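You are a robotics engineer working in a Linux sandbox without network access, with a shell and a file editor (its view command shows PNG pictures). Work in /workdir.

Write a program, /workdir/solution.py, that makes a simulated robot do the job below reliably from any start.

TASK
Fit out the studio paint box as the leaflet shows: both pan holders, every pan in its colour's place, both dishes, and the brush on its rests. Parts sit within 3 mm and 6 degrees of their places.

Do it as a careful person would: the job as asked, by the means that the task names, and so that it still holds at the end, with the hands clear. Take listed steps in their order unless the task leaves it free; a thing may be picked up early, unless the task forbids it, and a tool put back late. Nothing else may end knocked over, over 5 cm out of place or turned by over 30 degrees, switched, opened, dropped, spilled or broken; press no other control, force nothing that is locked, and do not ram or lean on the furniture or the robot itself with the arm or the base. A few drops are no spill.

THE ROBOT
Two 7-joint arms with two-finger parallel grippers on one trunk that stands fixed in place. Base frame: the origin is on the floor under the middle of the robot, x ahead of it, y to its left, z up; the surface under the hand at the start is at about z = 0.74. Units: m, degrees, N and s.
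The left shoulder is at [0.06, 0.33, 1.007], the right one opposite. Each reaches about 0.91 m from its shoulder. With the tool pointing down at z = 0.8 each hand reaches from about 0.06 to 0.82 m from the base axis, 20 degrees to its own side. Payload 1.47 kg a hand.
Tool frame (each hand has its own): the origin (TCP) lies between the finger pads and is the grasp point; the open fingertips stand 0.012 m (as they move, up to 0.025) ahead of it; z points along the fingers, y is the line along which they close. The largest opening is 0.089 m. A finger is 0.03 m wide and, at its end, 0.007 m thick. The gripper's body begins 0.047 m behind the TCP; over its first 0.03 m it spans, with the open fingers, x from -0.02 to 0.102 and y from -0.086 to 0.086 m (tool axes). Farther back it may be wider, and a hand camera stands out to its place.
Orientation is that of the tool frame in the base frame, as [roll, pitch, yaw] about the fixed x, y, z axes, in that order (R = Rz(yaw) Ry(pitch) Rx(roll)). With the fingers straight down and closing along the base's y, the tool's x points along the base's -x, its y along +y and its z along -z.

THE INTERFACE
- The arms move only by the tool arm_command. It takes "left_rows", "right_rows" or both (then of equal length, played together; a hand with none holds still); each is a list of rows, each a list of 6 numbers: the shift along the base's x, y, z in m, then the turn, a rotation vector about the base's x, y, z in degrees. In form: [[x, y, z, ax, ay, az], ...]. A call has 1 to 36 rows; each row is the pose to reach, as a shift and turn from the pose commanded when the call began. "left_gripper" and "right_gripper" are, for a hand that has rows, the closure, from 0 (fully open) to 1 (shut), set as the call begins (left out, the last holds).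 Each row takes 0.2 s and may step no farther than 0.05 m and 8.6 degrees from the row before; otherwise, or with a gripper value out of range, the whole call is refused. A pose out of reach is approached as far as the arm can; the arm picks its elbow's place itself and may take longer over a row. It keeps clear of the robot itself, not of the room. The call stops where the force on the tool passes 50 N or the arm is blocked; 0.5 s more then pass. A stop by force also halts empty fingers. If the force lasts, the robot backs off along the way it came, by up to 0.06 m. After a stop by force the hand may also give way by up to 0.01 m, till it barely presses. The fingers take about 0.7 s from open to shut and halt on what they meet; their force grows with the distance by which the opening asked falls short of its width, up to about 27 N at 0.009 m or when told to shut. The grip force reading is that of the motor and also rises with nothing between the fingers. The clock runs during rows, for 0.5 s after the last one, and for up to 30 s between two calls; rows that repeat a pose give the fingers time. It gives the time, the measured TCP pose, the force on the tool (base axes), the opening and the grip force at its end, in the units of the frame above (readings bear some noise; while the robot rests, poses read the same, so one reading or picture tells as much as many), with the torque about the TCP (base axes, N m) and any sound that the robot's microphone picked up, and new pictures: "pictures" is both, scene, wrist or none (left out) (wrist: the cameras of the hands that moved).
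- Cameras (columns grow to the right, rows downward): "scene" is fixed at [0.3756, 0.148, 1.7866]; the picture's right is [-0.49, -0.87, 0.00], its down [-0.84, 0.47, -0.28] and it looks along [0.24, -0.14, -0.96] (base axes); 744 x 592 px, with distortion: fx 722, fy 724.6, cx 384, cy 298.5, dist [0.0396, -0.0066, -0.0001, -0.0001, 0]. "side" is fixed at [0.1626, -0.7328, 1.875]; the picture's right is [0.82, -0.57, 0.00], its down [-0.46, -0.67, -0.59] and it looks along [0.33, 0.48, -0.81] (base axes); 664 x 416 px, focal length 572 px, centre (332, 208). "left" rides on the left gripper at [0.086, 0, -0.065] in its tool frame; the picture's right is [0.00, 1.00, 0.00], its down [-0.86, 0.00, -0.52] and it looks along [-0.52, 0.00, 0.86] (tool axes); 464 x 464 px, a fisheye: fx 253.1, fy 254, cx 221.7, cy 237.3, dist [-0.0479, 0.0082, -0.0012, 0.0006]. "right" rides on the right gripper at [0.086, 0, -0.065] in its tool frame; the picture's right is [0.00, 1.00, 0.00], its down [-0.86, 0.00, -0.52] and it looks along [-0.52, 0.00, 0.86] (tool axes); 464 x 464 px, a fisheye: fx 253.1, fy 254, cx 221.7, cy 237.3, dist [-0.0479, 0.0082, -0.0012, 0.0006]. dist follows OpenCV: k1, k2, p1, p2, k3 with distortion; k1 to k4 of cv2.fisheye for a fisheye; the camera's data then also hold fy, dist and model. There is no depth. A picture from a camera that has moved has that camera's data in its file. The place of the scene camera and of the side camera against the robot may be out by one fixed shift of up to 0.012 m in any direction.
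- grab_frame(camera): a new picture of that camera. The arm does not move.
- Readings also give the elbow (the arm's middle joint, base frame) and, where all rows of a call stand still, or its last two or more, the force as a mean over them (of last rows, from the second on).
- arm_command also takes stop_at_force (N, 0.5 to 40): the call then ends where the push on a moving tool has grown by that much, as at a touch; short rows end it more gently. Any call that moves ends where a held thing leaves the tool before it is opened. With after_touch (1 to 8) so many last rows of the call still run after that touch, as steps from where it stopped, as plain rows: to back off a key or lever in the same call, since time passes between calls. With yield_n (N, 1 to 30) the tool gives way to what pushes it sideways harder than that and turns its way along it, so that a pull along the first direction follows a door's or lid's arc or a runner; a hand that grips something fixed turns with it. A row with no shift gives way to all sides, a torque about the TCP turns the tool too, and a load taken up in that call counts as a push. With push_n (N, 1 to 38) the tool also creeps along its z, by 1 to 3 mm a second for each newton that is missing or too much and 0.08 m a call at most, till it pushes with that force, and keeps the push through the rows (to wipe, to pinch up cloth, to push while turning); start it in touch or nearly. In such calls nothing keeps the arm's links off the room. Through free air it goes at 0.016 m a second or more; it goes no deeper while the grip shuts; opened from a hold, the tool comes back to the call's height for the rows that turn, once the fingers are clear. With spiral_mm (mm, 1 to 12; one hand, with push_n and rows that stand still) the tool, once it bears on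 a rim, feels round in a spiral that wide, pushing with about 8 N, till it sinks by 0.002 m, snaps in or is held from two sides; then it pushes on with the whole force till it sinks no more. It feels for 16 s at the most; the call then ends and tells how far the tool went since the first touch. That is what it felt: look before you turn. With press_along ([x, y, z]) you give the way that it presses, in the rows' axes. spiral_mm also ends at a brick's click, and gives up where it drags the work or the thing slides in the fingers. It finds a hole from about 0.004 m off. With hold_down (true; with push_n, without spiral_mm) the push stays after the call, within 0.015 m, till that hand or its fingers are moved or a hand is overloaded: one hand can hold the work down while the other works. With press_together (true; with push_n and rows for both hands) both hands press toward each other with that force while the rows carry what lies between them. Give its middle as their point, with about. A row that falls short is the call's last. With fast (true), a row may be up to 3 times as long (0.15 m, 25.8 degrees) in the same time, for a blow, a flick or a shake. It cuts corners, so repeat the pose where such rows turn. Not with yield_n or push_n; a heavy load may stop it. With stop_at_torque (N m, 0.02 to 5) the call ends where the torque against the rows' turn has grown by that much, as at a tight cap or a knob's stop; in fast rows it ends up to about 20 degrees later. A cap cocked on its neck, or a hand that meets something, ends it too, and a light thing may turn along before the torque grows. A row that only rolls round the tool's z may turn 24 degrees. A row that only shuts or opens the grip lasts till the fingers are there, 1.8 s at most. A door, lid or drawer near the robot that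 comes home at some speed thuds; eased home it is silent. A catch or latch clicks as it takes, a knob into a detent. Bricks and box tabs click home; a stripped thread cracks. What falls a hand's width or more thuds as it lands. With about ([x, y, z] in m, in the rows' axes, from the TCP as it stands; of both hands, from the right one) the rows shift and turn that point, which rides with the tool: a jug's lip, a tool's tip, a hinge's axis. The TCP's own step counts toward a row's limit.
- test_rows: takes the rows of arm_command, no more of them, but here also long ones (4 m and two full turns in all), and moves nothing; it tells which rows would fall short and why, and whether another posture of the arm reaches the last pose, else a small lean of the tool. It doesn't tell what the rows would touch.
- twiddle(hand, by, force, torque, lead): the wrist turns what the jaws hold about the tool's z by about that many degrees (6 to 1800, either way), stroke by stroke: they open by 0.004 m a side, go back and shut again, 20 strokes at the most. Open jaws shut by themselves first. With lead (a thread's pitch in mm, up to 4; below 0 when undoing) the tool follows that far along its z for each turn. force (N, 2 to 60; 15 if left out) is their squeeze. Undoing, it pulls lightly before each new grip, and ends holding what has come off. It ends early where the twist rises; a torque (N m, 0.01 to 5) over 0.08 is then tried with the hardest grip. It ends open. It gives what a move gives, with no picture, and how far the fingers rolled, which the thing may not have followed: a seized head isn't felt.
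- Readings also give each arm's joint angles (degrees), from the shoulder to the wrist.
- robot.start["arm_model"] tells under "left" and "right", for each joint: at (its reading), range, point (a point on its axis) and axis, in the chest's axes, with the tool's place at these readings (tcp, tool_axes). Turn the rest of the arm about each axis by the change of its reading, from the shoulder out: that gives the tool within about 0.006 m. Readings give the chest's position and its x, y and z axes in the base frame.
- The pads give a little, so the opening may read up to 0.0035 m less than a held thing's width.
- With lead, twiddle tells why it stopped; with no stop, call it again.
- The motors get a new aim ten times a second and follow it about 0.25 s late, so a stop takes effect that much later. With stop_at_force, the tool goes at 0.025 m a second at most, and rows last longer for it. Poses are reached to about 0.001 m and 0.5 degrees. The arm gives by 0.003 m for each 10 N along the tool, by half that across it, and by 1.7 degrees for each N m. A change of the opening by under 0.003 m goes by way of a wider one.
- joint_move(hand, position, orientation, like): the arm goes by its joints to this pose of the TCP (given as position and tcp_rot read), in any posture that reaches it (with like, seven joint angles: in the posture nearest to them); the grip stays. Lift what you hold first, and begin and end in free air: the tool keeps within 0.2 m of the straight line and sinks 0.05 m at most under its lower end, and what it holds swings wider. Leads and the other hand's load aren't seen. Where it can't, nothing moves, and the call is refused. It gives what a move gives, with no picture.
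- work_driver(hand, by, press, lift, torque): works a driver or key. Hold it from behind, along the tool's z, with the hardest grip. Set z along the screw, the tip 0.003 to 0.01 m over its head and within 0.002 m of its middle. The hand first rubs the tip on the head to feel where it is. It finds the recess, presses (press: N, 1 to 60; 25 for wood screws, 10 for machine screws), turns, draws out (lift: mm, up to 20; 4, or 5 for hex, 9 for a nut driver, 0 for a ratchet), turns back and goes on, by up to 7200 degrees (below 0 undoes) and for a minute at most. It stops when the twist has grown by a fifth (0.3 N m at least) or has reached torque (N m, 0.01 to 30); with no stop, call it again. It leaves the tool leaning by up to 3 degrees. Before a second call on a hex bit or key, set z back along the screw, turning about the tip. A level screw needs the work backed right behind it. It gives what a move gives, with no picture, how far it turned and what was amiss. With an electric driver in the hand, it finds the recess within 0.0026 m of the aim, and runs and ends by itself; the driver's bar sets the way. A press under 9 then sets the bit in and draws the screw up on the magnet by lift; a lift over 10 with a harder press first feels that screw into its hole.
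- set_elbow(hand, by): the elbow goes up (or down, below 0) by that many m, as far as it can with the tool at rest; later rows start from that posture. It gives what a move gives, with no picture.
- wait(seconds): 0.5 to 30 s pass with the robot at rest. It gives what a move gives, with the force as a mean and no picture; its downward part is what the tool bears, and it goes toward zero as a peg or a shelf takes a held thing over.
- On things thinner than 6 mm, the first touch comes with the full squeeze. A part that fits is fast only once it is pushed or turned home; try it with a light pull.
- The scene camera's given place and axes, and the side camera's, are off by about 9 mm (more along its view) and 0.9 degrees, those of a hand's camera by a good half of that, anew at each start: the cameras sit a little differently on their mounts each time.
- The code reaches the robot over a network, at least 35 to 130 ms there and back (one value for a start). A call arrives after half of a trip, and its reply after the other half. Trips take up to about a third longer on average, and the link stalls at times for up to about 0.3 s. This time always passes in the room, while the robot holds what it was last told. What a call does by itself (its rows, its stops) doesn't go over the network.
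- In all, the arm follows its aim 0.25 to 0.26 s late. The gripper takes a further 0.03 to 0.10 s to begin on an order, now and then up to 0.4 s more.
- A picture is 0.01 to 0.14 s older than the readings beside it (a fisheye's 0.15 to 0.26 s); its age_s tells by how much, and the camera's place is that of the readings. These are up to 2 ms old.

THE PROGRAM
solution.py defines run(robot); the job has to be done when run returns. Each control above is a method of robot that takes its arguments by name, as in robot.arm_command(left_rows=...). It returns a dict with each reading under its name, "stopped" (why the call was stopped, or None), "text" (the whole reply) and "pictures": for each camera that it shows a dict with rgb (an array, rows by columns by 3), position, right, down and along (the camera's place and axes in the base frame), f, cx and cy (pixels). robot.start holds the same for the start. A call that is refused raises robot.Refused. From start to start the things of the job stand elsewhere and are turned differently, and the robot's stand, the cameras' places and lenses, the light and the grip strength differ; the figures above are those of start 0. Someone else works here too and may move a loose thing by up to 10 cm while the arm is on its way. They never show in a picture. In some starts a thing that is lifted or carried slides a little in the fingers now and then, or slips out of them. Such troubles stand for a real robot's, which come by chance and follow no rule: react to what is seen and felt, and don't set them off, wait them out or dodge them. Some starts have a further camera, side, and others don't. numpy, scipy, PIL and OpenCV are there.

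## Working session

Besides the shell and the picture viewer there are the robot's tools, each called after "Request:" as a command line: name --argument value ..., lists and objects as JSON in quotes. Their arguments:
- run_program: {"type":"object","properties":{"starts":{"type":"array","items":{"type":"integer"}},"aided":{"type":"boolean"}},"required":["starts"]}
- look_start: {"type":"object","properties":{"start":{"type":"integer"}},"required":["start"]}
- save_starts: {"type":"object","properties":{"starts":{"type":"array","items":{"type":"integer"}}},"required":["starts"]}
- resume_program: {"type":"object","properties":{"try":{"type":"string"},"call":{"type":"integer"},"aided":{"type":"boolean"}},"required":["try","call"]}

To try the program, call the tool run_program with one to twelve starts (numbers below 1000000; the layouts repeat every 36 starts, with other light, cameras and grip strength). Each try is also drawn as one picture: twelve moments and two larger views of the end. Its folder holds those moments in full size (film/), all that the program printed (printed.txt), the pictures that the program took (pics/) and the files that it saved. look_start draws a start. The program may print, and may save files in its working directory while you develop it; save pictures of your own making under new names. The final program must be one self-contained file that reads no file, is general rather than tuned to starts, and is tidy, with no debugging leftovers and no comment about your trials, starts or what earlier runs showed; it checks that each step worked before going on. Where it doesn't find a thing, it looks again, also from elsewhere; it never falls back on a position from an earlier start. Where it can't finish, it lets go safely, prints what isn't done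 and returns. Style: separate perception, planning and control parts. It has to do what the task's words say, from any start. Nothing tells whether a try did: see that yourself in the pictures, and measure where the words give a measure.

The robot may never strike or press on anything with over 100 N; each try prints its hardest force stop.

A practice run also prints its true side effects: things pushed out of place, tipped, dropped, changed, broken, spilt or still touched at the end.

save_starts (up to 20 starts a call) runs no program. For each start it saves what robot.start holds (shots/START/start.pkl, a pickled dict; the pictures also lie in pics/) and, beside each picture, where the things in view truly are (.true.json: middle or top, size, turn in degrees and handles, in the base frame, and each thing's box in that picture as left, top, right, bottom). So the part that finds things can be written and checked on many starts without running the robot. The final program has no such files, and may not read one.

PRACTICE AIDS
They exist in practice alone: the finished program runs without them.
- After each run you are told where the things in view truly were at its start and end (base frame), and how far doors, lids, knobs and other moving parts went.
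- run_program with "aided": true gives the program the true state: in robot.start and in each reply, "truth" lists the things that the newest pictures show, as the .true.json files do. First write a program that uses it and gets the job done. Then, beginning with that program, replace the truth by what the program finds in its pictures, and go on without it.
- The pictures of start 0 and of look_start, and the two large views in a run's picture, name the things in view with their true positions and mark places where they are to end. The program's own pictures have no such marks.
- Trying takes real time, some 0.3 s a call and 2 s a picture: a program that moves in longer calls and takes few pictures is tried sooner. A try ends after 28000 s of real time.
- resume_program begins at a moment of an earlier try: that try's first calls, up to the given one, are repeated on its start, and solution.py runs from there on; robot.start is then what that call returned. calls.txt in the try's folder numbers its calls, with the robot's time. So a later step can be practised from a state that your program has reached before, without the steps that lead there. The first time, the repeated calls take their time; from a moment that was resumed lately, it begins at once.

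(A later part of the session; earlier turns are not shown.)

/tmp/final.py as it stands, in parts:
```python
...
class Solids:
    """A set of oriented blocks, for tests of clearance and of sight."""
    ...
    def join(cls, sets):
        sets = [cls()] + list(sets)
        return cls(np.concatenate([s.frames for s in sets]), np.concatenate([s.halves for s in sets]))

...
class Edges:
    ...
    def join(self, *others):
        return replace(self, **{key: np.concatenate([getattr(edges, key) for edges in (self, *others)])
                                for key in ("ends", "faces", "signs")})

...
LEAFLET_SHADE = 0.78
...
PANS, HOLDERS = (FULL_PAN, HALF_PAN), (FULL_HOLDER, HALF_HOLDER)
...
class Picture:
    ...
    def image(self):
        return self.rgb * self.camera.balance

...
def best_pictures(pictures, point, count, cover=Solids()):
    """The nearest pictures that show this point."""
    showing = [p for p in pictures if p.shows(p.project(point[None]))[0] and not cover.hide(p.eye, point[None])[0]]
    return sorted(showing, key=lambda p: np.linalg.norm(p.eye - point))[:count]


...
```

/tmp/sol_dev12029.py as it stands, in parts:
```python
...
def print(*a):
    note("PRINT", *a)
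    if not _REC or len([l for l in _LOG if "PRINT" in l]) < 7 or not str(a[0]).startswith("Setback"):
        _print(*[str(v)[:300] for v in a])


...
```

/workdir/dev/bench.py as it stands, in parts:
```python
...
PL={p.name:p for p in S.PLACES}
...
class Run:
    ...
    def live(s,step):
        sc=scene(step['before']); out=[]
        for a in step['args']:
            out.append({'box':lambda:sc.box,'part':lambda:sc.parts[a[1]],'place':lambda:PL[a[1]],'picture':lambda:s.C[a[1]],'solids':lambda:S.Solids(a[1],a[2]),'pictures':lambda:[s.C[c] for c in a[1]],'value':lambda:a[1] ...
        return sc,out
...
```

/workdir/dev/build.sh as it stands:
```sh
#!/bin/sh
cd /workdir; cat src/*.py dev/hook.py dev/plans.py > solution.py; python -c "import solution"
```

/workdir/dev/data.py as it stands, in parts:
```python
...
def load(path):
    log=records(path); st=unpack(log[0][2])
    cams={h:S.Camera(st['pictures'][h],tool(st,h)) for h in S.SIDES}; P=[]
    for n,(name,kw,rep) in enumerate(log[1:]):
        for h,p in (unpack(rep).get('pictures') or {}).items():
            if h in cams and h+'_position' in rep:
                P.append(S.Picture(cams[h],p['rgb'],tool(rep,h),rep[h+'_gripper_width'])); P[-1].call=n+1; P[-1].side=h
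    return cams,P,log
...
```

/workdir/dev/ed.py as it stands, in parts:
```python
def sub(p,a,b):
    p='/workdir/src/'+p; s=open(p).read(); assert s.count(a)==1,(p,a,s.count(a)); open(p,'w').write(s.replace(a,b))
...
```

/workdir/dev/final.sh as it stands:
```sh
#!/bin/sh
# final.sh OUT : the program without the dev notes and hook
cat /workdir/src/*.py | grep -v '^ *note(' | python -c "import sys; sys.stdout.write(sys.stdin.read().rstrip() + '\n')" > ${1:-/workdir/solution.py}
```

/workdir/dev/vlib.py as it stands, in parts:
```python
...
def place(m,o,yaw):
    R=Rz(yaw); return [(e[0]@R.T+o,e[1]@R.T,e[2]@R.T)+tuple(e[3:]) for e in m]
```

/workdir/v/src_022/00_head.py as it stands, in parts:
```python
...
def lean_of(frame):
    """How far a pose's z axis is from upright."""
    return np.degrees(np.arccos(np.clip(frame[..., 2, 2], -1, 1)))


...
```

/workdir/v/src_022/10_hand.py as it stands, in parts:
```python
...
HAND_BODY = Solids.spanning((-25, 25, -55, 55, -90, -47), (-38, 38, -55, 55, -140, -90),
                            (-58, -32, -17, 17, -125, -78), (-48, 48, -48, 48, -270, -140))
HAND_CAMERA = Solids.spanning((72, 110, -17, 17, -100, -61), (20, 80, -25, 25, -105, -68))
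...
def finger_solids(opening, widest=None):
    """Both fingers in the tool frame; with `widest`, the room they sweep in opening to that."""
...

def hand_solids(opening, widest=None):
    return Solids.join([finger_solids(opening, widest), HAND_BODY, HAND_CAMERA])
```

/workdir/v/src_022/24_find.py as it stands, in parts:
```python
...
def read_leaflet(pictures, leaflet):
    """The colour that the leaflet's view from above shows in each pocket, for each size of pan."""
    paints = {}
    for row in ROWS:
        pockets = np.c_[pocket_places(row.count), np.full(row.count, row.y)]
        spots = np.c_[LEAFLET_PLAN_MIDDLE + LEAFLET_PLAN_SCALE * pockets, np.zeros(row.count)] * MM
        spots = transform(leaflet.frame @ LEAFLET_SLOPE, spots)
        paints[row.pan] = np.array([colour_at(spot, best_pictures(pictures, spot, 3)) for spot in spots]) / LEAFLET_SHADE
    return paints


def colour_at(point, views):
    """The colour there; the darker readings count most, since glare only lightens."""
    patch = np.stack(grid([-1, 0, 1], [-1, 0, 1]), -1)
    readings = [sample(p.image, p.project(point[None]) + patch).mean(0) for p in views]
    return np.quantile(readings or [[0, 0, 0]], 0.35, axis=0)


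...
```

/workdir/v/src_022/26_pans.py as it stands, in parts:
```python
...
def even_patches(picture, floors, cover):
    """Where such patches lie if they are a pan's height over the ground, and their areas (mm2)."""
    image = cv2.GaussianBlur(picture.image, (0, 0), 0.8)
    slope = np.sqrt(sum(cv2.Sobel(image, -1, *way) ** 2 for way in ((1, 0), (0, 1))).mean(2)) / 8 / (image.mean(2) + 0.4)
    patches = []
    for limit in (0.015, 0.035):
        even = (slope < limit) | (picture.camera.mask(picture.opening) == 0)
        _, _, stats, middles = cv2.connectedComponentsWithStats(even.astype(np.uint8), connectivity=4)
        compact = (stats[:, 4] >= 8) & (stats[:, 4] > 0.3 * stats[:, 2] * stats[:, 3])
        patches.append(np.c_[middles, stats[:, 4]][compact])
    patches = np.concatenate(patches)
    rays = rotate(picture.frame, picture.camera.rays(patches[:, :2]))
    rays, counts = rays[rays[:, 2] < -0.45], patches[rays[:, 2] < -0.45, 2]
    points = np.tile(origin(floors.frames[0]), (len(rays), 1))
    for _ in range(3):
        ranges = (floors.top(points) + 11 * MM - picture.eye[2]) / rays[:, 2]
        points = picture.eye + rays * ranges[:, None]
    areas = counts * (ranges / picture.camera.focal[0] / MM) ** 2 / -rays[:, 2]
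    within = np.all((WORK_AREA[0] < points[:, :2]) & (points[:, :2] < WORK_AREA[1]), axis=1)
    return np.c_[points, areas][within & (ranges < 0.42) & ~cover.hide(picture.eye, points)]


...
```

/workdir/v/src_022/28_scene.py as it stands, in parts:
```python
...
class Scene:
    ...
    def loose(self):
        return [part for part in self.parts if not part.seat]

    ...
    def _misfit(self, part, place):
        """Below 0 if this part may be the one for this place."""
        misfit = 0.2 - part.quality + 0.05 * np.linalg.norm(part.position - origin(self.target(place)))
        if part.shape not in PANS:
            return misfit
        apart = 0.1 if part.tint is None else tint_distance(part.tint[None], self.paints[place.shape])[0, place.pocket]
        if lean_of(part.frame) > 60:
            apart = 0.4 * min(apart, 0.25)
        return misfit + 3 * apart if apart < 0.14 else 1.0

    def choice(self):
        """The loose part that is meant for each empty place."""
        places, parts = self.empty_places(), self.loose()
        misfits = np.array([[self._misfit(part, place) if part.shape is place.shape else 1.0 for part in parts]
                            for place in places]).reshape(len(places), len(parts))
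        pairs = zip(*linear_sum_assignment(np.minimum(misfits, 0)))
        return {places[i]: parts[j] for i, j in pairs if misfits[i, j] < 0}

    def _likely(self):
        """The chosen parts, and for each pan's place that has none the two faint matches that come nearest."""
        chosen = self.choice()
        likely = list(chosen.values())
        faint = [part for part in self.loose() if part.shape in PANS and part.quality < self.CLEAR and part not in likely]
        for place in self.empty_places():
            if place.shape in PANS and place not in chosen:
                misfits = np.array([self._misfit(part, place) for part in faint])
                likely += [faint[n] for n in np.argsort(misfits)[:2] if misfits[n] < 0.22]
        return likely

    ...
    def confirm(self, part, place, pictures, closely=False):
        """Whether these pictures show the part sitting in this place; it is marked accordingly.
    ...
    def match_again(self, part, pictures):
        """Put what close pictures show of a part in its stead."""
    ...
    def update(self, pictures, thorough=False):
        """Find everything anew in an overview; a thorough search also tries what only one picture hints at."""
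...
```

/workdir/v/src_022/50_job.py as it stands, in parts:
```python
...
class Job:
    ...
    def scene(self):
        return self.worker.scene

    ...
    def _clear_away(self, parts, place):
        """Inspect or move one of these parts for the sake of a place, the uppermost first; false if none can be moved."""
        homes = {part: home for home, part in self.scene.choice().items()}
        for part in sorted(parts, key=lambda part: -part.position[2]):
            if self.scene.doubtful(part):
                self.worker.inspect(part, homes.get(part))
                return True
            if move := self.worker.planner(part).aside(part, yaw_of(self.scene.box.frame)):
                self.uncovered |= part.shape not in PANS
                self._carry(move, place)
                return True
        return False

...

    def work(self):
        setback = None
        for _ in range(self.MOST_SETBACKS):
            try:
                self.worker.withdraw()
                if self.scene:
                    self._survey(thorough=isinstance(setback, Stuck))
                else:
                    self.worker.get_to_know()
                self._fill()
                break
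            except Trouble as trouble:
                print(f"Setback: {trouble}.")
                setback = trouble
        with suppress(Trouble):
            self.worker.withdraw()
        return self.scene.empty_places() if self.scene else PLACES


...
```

View /workdir/runs/022_start46/film.png

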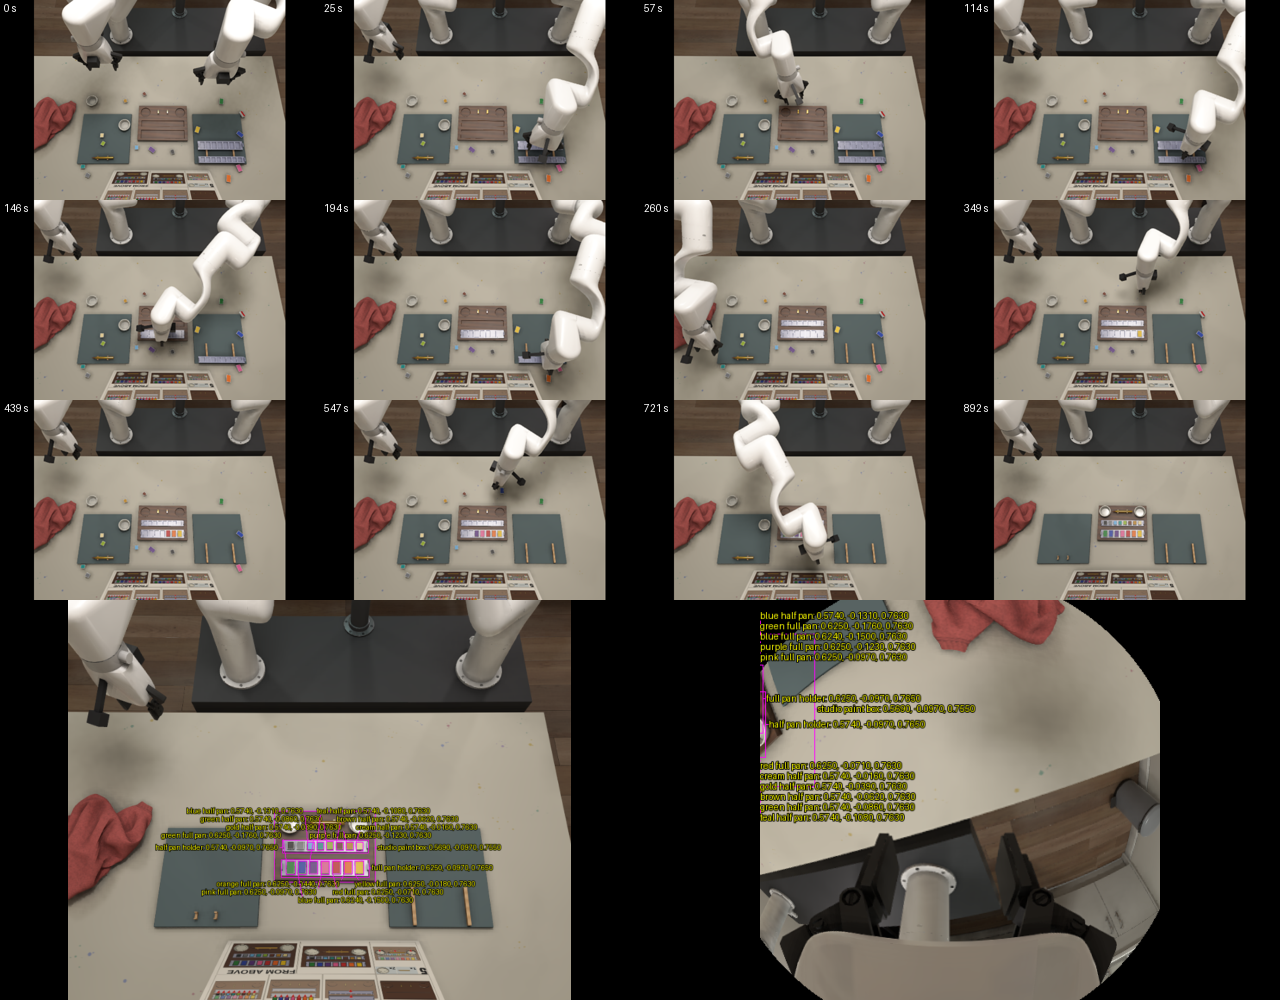

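```bash
cd /workdir/dev; python - <<'E'
from ed import *
sub('28_scene.py','''        if lean_of(part.frame) > 60:
            apart = 0.4 * min(apart, 0.25)
''','''        apart = min(apart, 0.25) * np.interp(lean_of(part.frame), [10, 60], [1, 0.4])
''')
sub('28_scene.py','''        """Below 0 if this part may be the one for this place."""''','''        """Below 0 if this part may be the one for this place; the more a pan leans, the less its colour tells."""''')
E
cd ..; cat src/00_head.py src/40_control.py; sed -n 1,58p src/12_shapes.py; sed -n 176,242p src/12_shapes.py; sed -n 1,39p src/20_camera.py
```

```text
"""Fit out the studio paint box as its leaflet shows.

The file has five parts: the known shapes, perception (pictures to poses), planning (poses to
grasps and paths), control (paths to robot calls) and the job itself. Lengths are in metres and
angles in degrees; a pose is a 4 x 4 matrix, or a stack of them.
"""
import functools
import itertools
from collections import Counter
from collections.abc import Sequence
from contextlib import suppress
from dataclasses import dataclass, field, replace

import cv2
import numpy as np
from scipy.optimize import linear_sum_assignment
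from scipy.spatial.transform import Rotation

MM = 1e-3
UP = np.array([0.0, 0.0, 1.0])
SIDES = ("left", "right")
HOVER = 43 * MM


# ----------------------------------------------------------------------------------------------
# Geometry
# ----------------------------------------------------------------------------------------------

def unit(v):
    v = np.asarray(v, float)
    return v / (np.linalg.norm(v, axis=-1, keepdims=True) + 1e-12)


def dot(a, b):
    return np.sum(a * b, axis=-1)


def wrap(angle, period=360.0):
    return (angle + period / 2) % period - period / 2


def pose(position=(0, 0, 0), turn=(0, 0, 0)):
    """The pose with this position and this rotation vector; both may be stacked."""
    position, turn = np.broadcast_arrays(np.asarray(position, float), np.asarray(turn, float))
    out = np.zeros(position.shape[:-1] + (4, 4))
    matrices = Rotation.from_rotvec(np.radians(turn).reshape(-1, 3)).as_matrix()
    out[..., :3, :3] = matrices.reshape(turn.shape + (3,))
    out[..., :3, 3] = position
    out[..., 3, 3] = 1
    return out


def spin(axis, angle):
    """A turn about the x, y or z axis (0, 1, 2)."""
    return pose(turn=np.multiply.outer(angle, np.eye(3)[axis]))


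def level(x, y, z, yaw=0.0):
    return pose(np.stack(np.broadcast_arrays(x, y, z), -1), np.multiply.outer(yaw, UP))


def inverse(frame):
    return np.linalg.inv(frame)


def origin(frame):
    return frame[..., :3, 3]


def turn_of(frame):
    """The rotation vector of a pose."""
    vectors = Rotation.from_matrix(frame[..., :3, :3].reshape(-1, 3, 3)).as_rotvec()
    return np.degrees(vectors).reshape(frame.shape[:-2] + (3,))


def yaw_of(frame):
    return np.degrees(np.arctan2(frame[..., 1, 0], frame[..., 0, 0]))


def lean_of(frame):
    """How far a pose's z axis is from upright."""
    return np.degrees(np.arccos(np.clip(frame[..., 2, 2], -1, 1)))


def rotate(frame, vectors):
    return vectors @ np.swapaxes(frame[..., :3, :3], -1, -2)


def transform(frame, points):
    return rotate(frame, points) + frame[..., None, :3, 3]


def nudge(frame, shift=(0, 0, 0), turn=(0, 0, 0)):
    """A pose shifted, and turned about its own origin, along the base's axes."""
    out = pose(turn=turn) @ frame
    position = origin(frame) + np.asarray(shift, float)
    out = np.broadcast_to(out, np.broadcast_shapes(out.shape, position.shape[:-1] + (4, 4))).copy()
    out[..., :3, 3] = position
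    return out


def above(frame, height=HOVER):
    return nudge(frame, np.multiply.outer(height, UP))


def step_between(a, b):
    """The shift and the turn that nudge the pose a to b."""
    return origin(b) - origin(a), turn_of(b @ inverse(a))


def turn_between(a, b):
    """The shortest rotation vector that takes the unit vector a to b."""
    axis = np.cross(a, b)
    return unit(axis) * np.degrees(np.arctan2(np.linalg.norm(axis, axis=-1), dot(a, b)))[..., None]


def grid(*values):
    """One flat array per argument, together running through every combination."""
    return [g.ravel() for g in np.meshgrid(*values, indexing="ij")]


CORNERS = np.array(list(itertools.product((-1.0, 1.0), repeat=3)))


class Solids:
    """A set of oriented blocks, for tests of clearance and of sight."""

    def __init__(self, frames=(), halves=()):
        self.frames = np.asarray(frames, float).reshape(-1, 4, 4)
        self.halves = np.asarray(halves, float).reshape(-1, 3)

    @classmethod
    def spanning(cls, *spans):
        """Blocks along the axes, each given as x0, x1, y0, y1, z0, z1 in mm."""
        spans = np.array(spans, float).reshape(-1, 3, 2) * MM
        return cls(pose(spans.mean(2)), np.ptp(spans, axis=2) / 2)

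    @classmethod
    def join(cls, sets):
        sets = [cls()] + list(sets)
        return cls(np.concatenate([s.frames for s in sets]), np.concatenate([s.halves for s in sets]))

    def __len__(self):
        return len(self.halves)

    def __getitem__(self, index):
        return Solids(self.frames[index], self.halves[index])

    def at(self, frame):
        return Solids(frame @ self.frames, self.halves)

    def grown(self, margin):
        return Solids(self.frames, np.maximum(self.halves + margin, 1e-5))

    def corners(self):
        return transform(self.frames, CORNERS * self.halves[:, None])

    def _local(self, points):
        return (points[..., None, :, :] - origin(self.frames)[:, None]) @ self.frames[:, :3, :3]

    def distances(self, points):
        """From each block (rows) to each point (columns)."""
        outside = np.abs(self._local(np.reshape(points, (-1, 3)))) - self.halves[:, None]
        return np.linalg.norm(np.maximum(outside, 0), axis=-1)

    def near(self, points, radius):
        return self[self.distances(points).min(1, initial=np.inf) < radius]

    def _entries(self, starts, ends):
        """For each line, the share of its length at which it first enters a block."""
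        start = self._local(starts)
        span = self._local(ends) - start + 1e-12
        a, b = (-self.halves[:, None] - start) / span, (self.halves[:, None] - start) / span
        enter, leave = np.minimum(a, b).max(-1), np.maximum(a, b).min(-1)
        return np.where((enter < leave) & (leave > 0), enter, np.inf).min(0, initial=np.inf)

    def hide(self, eye, points):
        """Which points lie behind or inside a block, seen from the eye."""
        return self._entries(eye[None], points) < 1

    def top(self, points):
        """The height of the highest block over or under each point."""
        ground = np.reshape(points, (-1, 3)) * [1, 1, 0]
        return 2 - self._entries(ground + 2 * UP, ground + UP)

    def clearance(self, movers, frames, limit=20 * MM):
        """The least gap to the blocks `movers` at each of these poses (below 0: overlap)."""
        placed = (frames.reshape(-1, 1, 4, 4) @ movers.frames).reshape(-1, 4, 4)
        halves = np.tile(movers.halves, (len(placed) // len(movers), 1))
        close = self.distances(origin(placed)) < np.linalg.norm(halves, axis=1) + limit
        i, j = np.nonzero(close)
        gaps = np.full(len(placed), limit)
        np.minimum.at(gaps, j, block_gaps(self.frames[i], self.halves[i], placed[j], halves[j]))
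        return gaps.reshape(frames.shape[:-2] + (len(movers),)).min(-1)


def block_gaps(frames_a, halves_a, frames_b, halves_b):
    """The widest gap along any separating axis, for pairs of blocks."""
    to_a = np.swapaxes(frames_a[:, :3, :3], 1, 2)
    turn = to_a @ frames_b[:, :3, :3]
    shift = (to_a @ (origin(frames_b) - origin(frames_a))[..., None])[..., 0]
    own, other = np.broadcast_to(np.eye(3), turn.shape), np.swapaxes(turn, 1, 2)
    crossed = np.cross(own[:, :, None], other[:, None]).reshape(-1, 9, 3)
    axes = np.concatenate([own, other, crossed], 1)
    length = np.linalg.norm(axes, axis=2)
    gaps = (np.abs(dot(axes, shift[:, None])) - dot(np.abs(axes), halves_a[:, None])
            - dot(np.abs(axes @ turn), halves_b[:, None]))
    return np.where(length > 0.05, gaps / np.maximum(length, 0.05), -np.inf).max(1, initial=-np.inf)


# ----------------------------------------------------------------------------------------------
# Control
# ----------------------------------------------------------------------------------------------

class Trouble(Exception):
    """A step did not go as planned."""


class Arm:
    """Turns paths into calls for one arm, and keeps its newest readings.

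    Rows count from the commanded pose, `aim`, round which the readings scatter by a mm or so;
    so it is carried from call to call and only drawn toward them.
    """

    ROW_SHIFT = 45 * MM
    ROW_TURN = 7.7
    MOST_ROWS = 30
    TOUCH = 3.0
    PUSH = 2.0

    def __init__(self, robot, side):
        self.robot, self.side = robot, side
        self._read(robot.start)
        self.aim = self.tool
        self.reach = Reach(robot.start["arm_model"][side], np.array(robot.start["chest position"]))
        self.camera = Camera(robot.start["pictures"][side], self.tool)

    def _read(self, reply):
        self.tool = pose(reply[self.side + "_position"])
        self.tool[:3, :3] = Rotation.from_euler("xyz", reply[self.side + "_tcp_rot"], degrees=True).as_matrix()
        self.opening = reply[self.side + "_gripper_width"]
        self.swivel = abs(reply[self.side + "_joint angles"][2])

    def _call(self, control, **arguments):
        try:
            reply = getattr(self.robot, control)(**arguments)
        except self.robot.Refused as refusal:
            raise Trouble(f"the {self.side} arm refused a move: {refusal}") from None
        self._read(reply)
        return reply

    def _command(self, tools, opening=None, **options):
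        options[self.side + "_rows"] = np.hstack(step_between(self.aim, np.asarray(tools))).tolist()
        if opening is not None:
            options[self.side + "_gripper"] = closure_for(opening)
        return self._call("arm_command", **options)

    def _settle(self, aim, share):
        """Take this as the commanded pose, drawn toward the reading by a share of their difference."""
        shift, turn = step_between(aim, self.tool)
        share = share if np.linalg.norm(shift) < 10 * MM else 1.0
        self.aim = nudge(aim, share * shift, share * turn)

    def height_over(self, tool):
        return self.tool[2, 3] - tool[2, 3]

    def _spaced(self, path, step):
        """Poses along a path, one a row, slowing down toward its end."""
        path = np.concatenate([[self.aim], path])
        shifts, turns = step_between(path[:-1], path[1:])
        rows = np.maximum(np.linalg.norm(shifts, axis=1) / step, np.linalg.norm(turns, axis=1) / self.ROW_TURN)
        along = np.r_[0, np.cumsum(rows + 1e-9)]
        ease = min(0.4, along[-1] / 3)
        marks = np.r_[np.linspace(0, along[-1] - ease, int(along[-1] - ease) + 2)[1:], along[-1]]
        leg = np.clip(np.searchsorted(along, marks) - 1, 0, len(rows) - 1)
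        share = ((marks - along[leg]) / np.diff(along)[leg])[:, None]
        return nudge(path[leg], shifts[leg] * share, turns[leg] * share)

    def follow(self, path, opening=None, look=False, step=ROW_SHIFT):
        """Go along closely spaced poses to the last one; with `look`, rest there and take a picture."""
        tools = self._spaced(path, step)
        tools = np.concatenate([tools] + [tools[-1:]] * 2 * look)
        parts = np.array_split(tools, (len(tools) - 1) // self.MOST_ROWS + 1)
        for part in parts:
            reply = self._command(part, opening, pictures="wrist" if look and part is parts[-1] else "none")
            self._settle(part[-1], 1.0 if reply["stopped"] else 0.2 * (part is parts[-1]))
            if reply["stopped"] or np.linalg.norm(origin(part[-1]) - origin(self.tool)) > 10 * MM:
                raise Trouble(f"the {self.side} hand stopped short ({reply['stopped'] or 'out of reach'})")
        return Picture(self.camera, reply["pictures"][self.side]["rgb"], self.tool, self.opening) if look else None

    def swing(self, tool):
        """Go by the joints to the elbow-up posture at this pose."""
        angles = Rotation.from_matrix(tool[:3, :3]).as_euler("xyz", degrees=True)
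        self._call("joint_move", hand=self.side, position=origin(tool).tolist(), orientation=angles.tolist(),
                   like=self.reach.joints_like(tool))
        self._settle(tool, 0.5)

    def lower(self, tool, step=8 * MM):
        """Go down to a pose on a straight line, unless something is touched first; true if it was."""
        tools = self._spaced([tool], step)
        touched = bool(self._command(tools, stop_at_force=self.TOUCH)["stopped"])
        if touched:
            tool = min(tools, key=lambda row: abs(self.height_over(row)))
            tool = above(tool, self.height_over(tool))
        self._settle(tool, 0.35)
        return touched

    def feel_down(self, tool, clear, past):
        """Go down until something is touched, gently from `clear` above a pose to `past` below it."""
        if not self.lower(above(tool, clear)):
            self.lower(above(tool, -past), step=2 * MM)

    def scrub(self, tool, width):
        """Bear down lightly and feel round a pose in a figure of eight, so that a held part finds its hollow."""
        phase = np.arange(1, 17)[:, None] / 16 * 2 * np.pi
        shifts = width * (np.sin(2 * phase) * [1, 0, 0] + np.sin(phase) * [0, 1, 0])
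        tools = nudge(above(tool, self.aim[2, 3] - tool[2, 3]), shifts, 0.35 * np.sin(3 * phase) * UP)
        self._command(tools, push_n=self.PUSH, press_along=(-UP).tolist())
        self._settle(above(tool, self.height_over(tool)), 0.2)

    def set_opening(self, opening):
        if self._command([self.aim], opening)["stopped"]:
            self.aim = self.tool

# ----------------------------------------------------------------------------------------------
# Known shapes: the kit and its surroundings (drawn in mm)
# ----------------------------------------------------------------------------------------------

@dataclass(eq=False)
class Edges:
    """Short straight pieces of a shape's edges.

    Each has two ends, the normals of the faces on its left and right, and a sign: 1 if the left
    face looks lighter than what lies beyond the edge, -1 if darker, 0 if it may be either.
    `channels` mixes the colours in which that is judged. The edges of a `turned` shape are its
    outline, which faces the eye from any side of its x axis.
    """
    ends: np.ndarray
    faces: np.ndarray
    signs: np.ndarray
    channels: np.ndarray = field(default_factory=lambda: np.eye(3, dtype=np.float32))
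    turned: bool = False

    def join(self, *others):
        return replace(self, **{key: np.concatenate([getattr(edges, key) for edges in (self, *others)])
                                for key in ("ends", "faces", "signs")})

    @classmethod
    def outline(cls, corners, z, sign=0, hole=False):
        """The border of a face that looks up; its corners run anticlockwise."""
        points = np.c_[corners[::-1] if hole else corners, np.full(len(corners), z)] * MM
        ends = np.stack([points, np.roll(points, -1, 0)], 1)
        walls = np.cross(unit(ends[:, 1] - ends[:, 0]), UP)
        return cls(ends, np.stack([np.broadcast_to(UP, walls.shape), walls], 1), np.full(len(ends), sign))

    @classmethod
    def block(cls, size):
        ends, faces = [], []
        for a, b in itertools.combinations(CORNERS, 2):
            if np.sum(a != b) == 1:
                ends.append(np.array([a, b]) * size / 2 * MM)
                faces.append(np.diag(a)[a == b])
        return cls(np.array(ends), np.array(faces), np.zeros(len(ends)))

    def at(self, frame):
        return replace(self, ends=transform(frame, self.ends), faces=rotate(frame, self.faces))

    def split(self, length):
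        """The same edges in pieces of about this length."""
        counts = np.maximum(np.round(np.linalg.norm(self.ends[:, 1] - self.ends[:, 0], axis=1) / length), 1)
        index = np.repeat(np.arange(len(counts)), counts.astype(int))
        shares = np.concatenate([np.c_[np.arange(n), np.arange(n) + 1] / n for n in counts])[..., None]
        ends = self.ends[index, :1] * (1 - shares) + self.ends[index, 1:] * shares
        return replace(self, ends=ends, faces=self.faces[index], signs=self.signs[index])

    def facing(self, frames, eye):
        """The poses at which to draw these edges for an eye."""
        if not self.turned:
            return frames
        sight = ((eye - origin(frames))[..., None, :] @ frames[..., :3, :3])[..., 0, :]
        return frames @ spin(0, np.degrees(np.arctan2(-sight[..., 1], sight[..., 2])))



@dataclass
class Row:
    """A holder, the pans that it takes, and where its slot lies across the box (mm)."""
    holder: Shape
    pan: Shape
    count: int
    y: float


ROWS = (Row(FULL_HOLDER, FULL_PAN, 7, 56), Row(HALF_HOLDER, HALF_PAN, 8, 5))


@dataclass(eq=False)
class Place:
    """Where a part belongs, in the box's frame; a pan's place also has its pocket's number and its holder's place."""
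    name: str
    shape: Shape
    frame: np.ndarray
    step: int
    pocket: int = None
    within: "Place" = None


def kit_places():
    """Every part's place, with the leaflet's step that fills it."""
    places = []
    for step, row in enumerate(ROWS, 3):
        slot = Place(row.holder.name, row.holder, pose(np.array([0, row.y, 0]) * MM), 2)
        places += [slot] + [Place(f"{row.pan.name} {n + 1}", row.pan, pose(np.array([x, row.y, 5]) * MM), step, n, slot)
                            for n, x in enumerate(pocket_places(row.count))]
    places += [Place(f"dish {n}", DISH, pose(np.array([x, -50, 7]) * MM), 5) for n, x in ((1, -83), (2, 83))]
    places.append(Place("brush", BRUSH, pose(np.array([0.6, -50, 11]) * MM), 5))
    return sorted(places, key=lambda place: place.step)


PLACES = kit_places()


@dataclass(eq=False)
class Thing:
    """A shape at a pose. A part that sits where it belongs has that `seat`; a pan has the `tint` that was seen."""
    shape: Shape
    frame: np.ndarray
    quality: float = 1.0
    tint: np.ndarray = None
    seat: Place = None
    inspected: bool = False

    @property
    def position(self):
        return origin(self.frame)

    @property
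    def solids(self):
        return self.shape.solids.at(self.frame)

    @property
    def upright(self):
        return lean_of(self.frame) < 1

    def unseat(self):
        """It may no longer sit in its place, and needs a closer look."""
        self.seat, self.inspected, self.quality = None, False, 0.5


# ----------------------------------------------------------------------------------------------
# Perception: the hand cameras
# ----------------------------------------------------------------------------------------------

class Camera:
    """A fisheye camera on a hand: its lens, its mount in the tool frame and its colour cast."""

    FIELD = 58.0

    def __init__(self, data, tool):
        self.focal = np.array([data["f"], data["fy"]], np.float32)
        self.centre = np.array([data["cx"], data["cy"]], np.float32)
        self.bend = np.array(data["dist"], np.float32)
        self.shape = data["rgb"].shape[:2]
        frame = pose(data["position"])
        frame[:3, :3] = Rotation.from_matrix(np.c_[data["right"], data["down"], data["along"]]).as_matrix()
        self.mount = inverse(tool) @ frame
        self.balance = np.ones(3, np.float32)
        self._masks = {}

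    def _stretch(self, angle):
        square = angle * angle
        k = self.bend
        return 1 + square * (k[0] + square * (k[1] + square * (k[2] + square * k[3])))

    def pixels(self, local):
        """Where points given in the camera's own frame appear."""
        radius = np.hypot(local[..., 0], local[..., 1]) + 1e-9
        angle = np.minimum(np.arctan2(radius, local[..., 2]), 1.5)
        return local[..., :2] * (angle * self._stretch(angle) / radius)[..., None] * self.focal + self.centre

    def rays(self, pixels):
        offset = (pixels - self.centre) / self.focal
        radius = np.linalg.norm(offset, axis=-1, keepdims=True) + 1e-9
        angle = radius
        for _ in range(6):
            angle = radius / self._stretch(angle)
        return np.concatenate([offset / radius * np.sin(angle), np.cos(angle)], -1)
```

```bash
cd /workdir; grep -l "Not done" runs/01[5-9]*/log.txt runs/02*/log.txt | tr '\n' ' '; echo; ls -d runs/*_start4; d=$(ls -d runs/*_start4 | tail -1); grep -n "PRINT" $d/log.txt | cut -c1-140
```

```text
runs/015_start0/log.txt runs/015_start22/log.txt runs/015_start4/log.txt runs/017_start1/log.txt runs/017_start2/log.txt runs/018_start19/log.txt runs/020_start19/log.txt runs/020_start9/log.txt runs/021_start1/log.txt 
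runs/008_start4
runs/015_start4
99:112 PRINT Setback: the full pan is not where it was seen.
169:182 PRINT Setback: no way was found to fill full pan 3.
215:256 PRINT Setback: no way was found to fill full pan 3.
259:324 PRINT Setback: no way was found to fill full pan 3.
330:425 PRINT Setback: the full pan is not where it was seen.
494:555 PRINT Not done: full pan 3.
```

```bash
cd /workdir; sed -n 96,172p runs/015_start4/log.txt | grep -v "tint\|paint \|confirm\|half pan\|holder\|insert\|held\|strip\|mat\|dish" | cut -c1-170; ls runs/015_start4
```

```text
111 carry left <full pan 922.8,227.7,743.7 y50 l0 q0.74> -> aside[430.0 90.0 751.7|30.0 0.5 1.8] w19/39 lean48 cost8.13 tip[-6.  0.  6.]
112 track full pan [-3.5 -3.3 0.0|0.0 0.0 2.8] 0.13
112 PRINT Setback: the full pan is not where it was seen.
133 box box [-0.6 0.3 0.0|0.0 0.0 0.1] 0.81
133 scene 
   brush <brush 782.1,-311.6,761.1 y-90 l0 q0.86>
   full pan 4 <full pan 670.8,171.6,752.7 y1 l0 q0.78>
   full pan 6 <full pan 776.6,-41.4,743.7 y133 l0 q0.77>
   full pan 7 <full pan 606.7,371.7,743.7 y6 l0 q0.66>
   full pan 5 <full pan 651.7,99.9,752.7 y80 l0 q0.63>
   - <cradle 782.1,-311.6,750.1 y-90 l0 q1.00>
   - <box 468.9,-78.3,756.7 y-178 l0 q0.97>
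   - <leaflet 830.5,-49.7,738.7 y-90 l0 q0.72>
   missing ['full pan 3'] clutter 167
133 carry left <full pan 670.8,171.6,752.7 y1 l0 q0.78> -> full pan 4 w19/33 lean0 cost0.38 tip[ 0.  -0.   1.5]
135 track full pan [-0.2 1.3 0.0|0.0 0.0 0.3] 0.53
142 carry left <full pan 651.7,99.9,752.7 y80 l0 q0.63> -> full pan 5 w30/44 lean0 cost0.40 tip[3. 0. 0.]
143 track full pan [0.4 0.3 0.0|0.0 0.0 -1.6] 0.55
150 carry right <full pan 776.6,-41.4,743.7 y133 l0 q0.77> -> aside[400.0 90.0 748.6|0.4 -23.3 -176.7] w19/33 lean18 cost0.79 tip[-3. -0.  0.]
152 track full pan [-0.8 0.3 0.0|0.0 0.0 0.3] 0.62
162 again <full pan 400.4,89.2,747.4 y-178 l15 q0.77> <full pan 400.4,89.0,743.7 y-179 l0 q0.66>
162 carry right <full pan 400.4,89.0,743.7 y-179 l0 q0.66> -> full pan 6 w30/44 lean0 cost0.24 tip[3. 0. 0.]
163 track full pan [-0.8 -0.2 0.0|0.0 0.0 0.6] 0.55
173 carry left <full pan 606.7,371.7,743.7 y6 l0 q0.66> -> full pan 7 w30/44 lean0 cost0.41 tip[ 3. -0.  0.]
175 track full pan [-1.0 0.2 0.0|0.0 0.0 -1.5] 0.61
182 PRINT Setback: no way was found to fill full pan 3.
238 box box [0.5 -0.2 0.0|0.0 0.0 0.1] 0.88
calls.txt
film
film.png
log.txt
pics
printed.txt
rec.pkl
snap.pkl
solution.py
```

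```bash
cd /workdir; grep "carry.*full pan 9[0-9][0-9]\|again.*full pan 9[0-9][0-9]\|full pan 3 <" runs/015_start4/log.txt | cut -c1-170; python - <<'E'
import pickle,numpy as np
f=open('/workdir/runs/015_start4/rec.pkl','rb'); n=0; last=None
while True:
    try: name,kw,rep=pickle.load(f)
    except EOFError: break
    for t in rep.get('truth') or []:
        if 'red full' in str(t.get('name')):
            v=str({k:t[k] for k in t if k in('middle','top','turn','turned')})
            if v!=last: print(n,v[:120]); last=v
    n+=1
E
python - <<'E'
import json,glob,numpy as np
far=[]
for i in range(36):
    seen={}
    for f in glob.glob(f'/workdir/shots/{i}/**/*.true.json',recursive=True):
        d=json.load(open(f)); d=d if isinstance(d,list) else d.get('things',d)
        for t in d:
            if 'pan' in t['name'] and 'holder' not in t['name']: seen[t['name']]=t.get('middle')
    far+= [(round(float(min(np.hypot(p[0]-.06,abs(p[1])-.33),9)),3),i,k) for k,p in seen.items() if p]
print(sorted(far)[::-1][:14])
E
```

```text
   full pan 3 <full pan 922.7,227.5,743.7 y50 l0 q0.78>
   full pan 3 <full pan 922.8,227.7,743.7 y50 l0 q0.74>
111 carry left <full pan 922.8,227.7,743.7 y50 l0 q0.74> -> aside[430.0 90.0 751.7|30.0 0.5 1.8] w19/39 lean48 cost8.13 tip[-6.  0.  6.]
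   full pan 3 <full pan 672.0,-142.1,743.7 y-96 l180 q0.35>
[]
```

```bash
cd /workdir/dev; python - <<'E'
from ed import *
sub('24_find.py','''        paints[row.pan] = np.array([colour_at(spot, best_pictures(pictures, spot, 3)) for spot in spots]) / LEAFLET_SHADE
''','''        printed = np.array([colour_at(spot, best_pictures(pictures, spot, 3)) for spot in spots])
        paints[row.pan] = printed / LEAFLET_SHADE
''')
sub('26_pans.py','''    slope = np.sqrt(sum(cv2.Sobel(image, -1, *way) ** 2 for way in ((1, 0), (0, 1))).mean(2)) / 8 / (image.mean(2) + 0.4)
''','''    squares = sum(cv2.Sobel(image, -1, *way) ** 2 for way in ((1, 0), (0, 1)))
    slope = np.sqrt(squares.mean(2)) / 8 / (image.mean(2) + 0.4)
''')
sub('28_scene.py','''        faint = [part for part in self.loose() if part.shape in PANS and part.quality < self.CLEAR and part not in likely]
''','''        faint = [part for part in self.loose()
                 if part.shape in PANS and part.quality < self.CLEAR and part not in likely]
''')
sub('50_job.py','''"""Inspect or move one of these parts for the sake of a place, the uppermost first; false if none can be moved."""''','''"""For the sake of a place, inspect or move the uppermost of these parts that allows it; false if none does."""''')
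sub('50_job.py','''            except Trouble as trouble:
                print(f"Setback: {trouble}.")
                setback = trouble
''','''            except Exception as trouble:  # Whatever the fault, the hand has to let go and the work may still be saved.
                print(f"Setback: {trouble}.")
                setback = trouble
''')
sub('50_job.py','''    def work(self):
''','''    def work(self):
        """Do the job; gives the places that are still empty."""
''')
E
cd ..; sh dev/build.sh; sh dev/final.sh /tmp/final.py; awk 'length>120{print FILENAME": "FNR": "length}' /tmp/final.py; python - <<'E'
import ast,re,collections
s=open('/tmp/final.py').read(); t=ast.parse(s)
names=collections.Counter(re.findall(r'[A-Za-z_]\w*',s))
for n in ast.walk(t):
    if isinstance(n,(ast.FunctionDef,ast.ClassDef)) and names[n.name]<2: print('unused def',n.name)
    if isinstance(n,ast.Name) and isinstance(n.ctx,ast.Store) and names[n.id]<2: print('unused name',n.id)
    if isinstance(n,ast.Attribute) and isinstance(n.ctx,ast.Store) and names[n.attr]<2: print('unused attr',n.attr)
    if isinstance(n,ast.alias) and names[n.asname or n.name]<2: print('unused import',n.name)
    if isinstance(n,ast.FunctionDef):
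        st={x.id for x in ast.walk(n) if isinstance(x,ast.Name) and isinstance(x.ctx,ast.Store)}|{a.arg for a in n.args.args}
        ld={x.id for x in ast.walk(n) if isinstance(x,ast.Name) and isinstance(x.ctx,ast.Load)}
        u=st-ld-{'_','self','cls'}
        if u: print(n.name,'unused local',u)
print(re.findall(r'.*(?:note|open\(|truth|aided|TODO|trial|start \d).*',s))
print([l.strip() for l in s.splitlines() if '#' in l and not l.startswith('# ')])
E
cd dev; cat > t67.py <<'E'
from bench import *
import traceback
R=Run('021_start1')
st=[s for s in R.steps if s['kind']=='update'][0]
for name in ('full pan 1','dish 1','brush','full pan holder'):
    for what in ('again','confirm'):
        sc=scene(st['after']); part=sc.choice()[PL[name]]
        try:
            print(name,what,sc.match_again(part,[]) if what=='again' else sc.confirm(part,PL[name],[],True),part in sc.parts)
        except Exception: print(name,what,traceback.format_exc()[-300:])
sc,a=R.live(st)
try: sc.update(a[0][:1]); print(len(sc.parts))
except Exception: print(traceback.format_exc()[-400:])
E
python t67.py 2>&1 | cut -c1-200
```

```text
unused def hand_solids
unused def __len__
unused def __getitem__
unused def __post_init__
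['        """Improve each of these poses by random trials that grow finer; gives them and their scores, best first."""', '            trials = nudge(frames[:, None], steps[..., :3], steps[..., 3:])', '            scores = self(model, trials)', '            trials[:, 0] = nudge(frames, best[:, :3], best[:, 3:])', '            scores[:, 0] = self(model, trials[:, 0])', '            frames, values = trials[rows, scores.argmax(1)], scores.max(1)']
['if thing.shape is BRUSH:  # One view along the brush tells little of where its ends are.', '# Getting about', '# Looking', '# Handling', 'except Exception as trouble:  # Whatever the fault, the hand has to let go and the work may still be saved.']
full pan 1 again None False
full pan 1 confirm False True
dish 1 again None False
dish 1 confirm False True
brush again None False
brush confirm False True
full pan holder again None False
full pan holder confirm False True
0
```

```bash
cd /workdir/dev; grep -n "hand_solids" *.py | cut -c1-80 | head -3; python - <<'E'
from ed import *
sub('10_hand.py','''

def hand_solids(opening, widest=None):
    return Solids.join([finger_solids(opening, widest), HAND_BODY, HAND_CAMERA])
''','')
p='/workdir/src/22_fit.py'; s=open(p).read()
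s=s.replace('by random trials that grow finer','by random steps that grow finer').replace('trials','samples'); open(p,'w').write(s)
E
cd ..; sh dev/build.sh; sh dev/final.sh /tmp/final.py; grep -n -A22 "    def climb" /tmp/final.py; python - <<'E'
import re
s=open('/tmp/final.py').read()
print([m.start() for m in re.finditer(r'\n{4,}',s)], len(re.findall(r'[^\n]\n\n(?=(?:def|class|@|# -))',s)))
for m in re.finditer(r'[^\n]\n\n(?=(?:def |class |@|# -))',s): print(repr(s[m.start()-30:m.end()+30]))
E
```

```text
621:    def climb(self, model, frames, shift, turn, moves=FREE, rounds=6, count=40):
622-        """Improve each of these poses by random steps that grow finer; gives them and their scores, best first."""
623-        random = np.random.default_rng(0)
624-        spread = np.isin(np.arange(6), moves) * np.repeat([shift, turn], 3)
625-        rows = np.arange(len(frames))
626-        for done in range(rounds):
627-            steps = random.normal(size=(len(frames), count, 6)) * spread * 0.3 ** (done / (rounds - 1))
628-            steps[:, 0] = 0
629-            samples = nudge(frames[:, None], steps[..., :3], steps[..., 3:])
630-            scores = self(model, samples)
631-            best = np.take_along_axis(steps, np.argsort(-scores, 1)[:, :4, None], 1).mean(1)
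632-            samples[:, 0] = nudge(frames, best[:, :3], best[:, 3:])
633-            scores[:, 0] = self(model, samples[:, 0])
634-            frames, values = samples[rows, scores.argmax(1)], scores.max(1)
635-        order = np.argsort(-values)
636-        return frames[order], values[order]
637-
638-
639-class EdgeScore(Score):
640-    """The share of a shape's edges that lie on edges in the pictures; `width` is the slack in pixels."""
641-
642-    FIRM = 0.12
643-
[] 12
'-------------------------------\n\ndef unit(v):\n    v = np.asarra'
'-------------------------------\n\n@dataclass(eq=False)\nclass Edg'
'-------------------------------\n\nclass Camera:\n    """A fisheye'
'-------------------------------\n\ndef balance_colours(camera, pi'
'-------------------------------\n\ndef even_patches(picture, floo'
'-------------------------------\n\ndef refit(thing, pictures, mov'
'-------------------------------\n\ndef tool_pose(position, yaw, t'
'-------------------------------\n\n@dataclass\nclass Handling:\n   '
'-------------------------------\n\ndef padded_hand(opening, wides'
'-------------------------------\n\nclass Trouble(Exception):\n    '
'-------------------------------\n\nclass Worker:\n    """Both arms'
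'-------------------------------\n\nclass Stuck(Trouble):\n    """W'
```

```bash
cd /workdir; sh dev/build.sh; cp -r src v/src_023; cp dev/plans.py v/src_023/99_plans.txt; cat dev/plans.py
```

```text
_SIGNS.update({})
_PLANS.update({})
```

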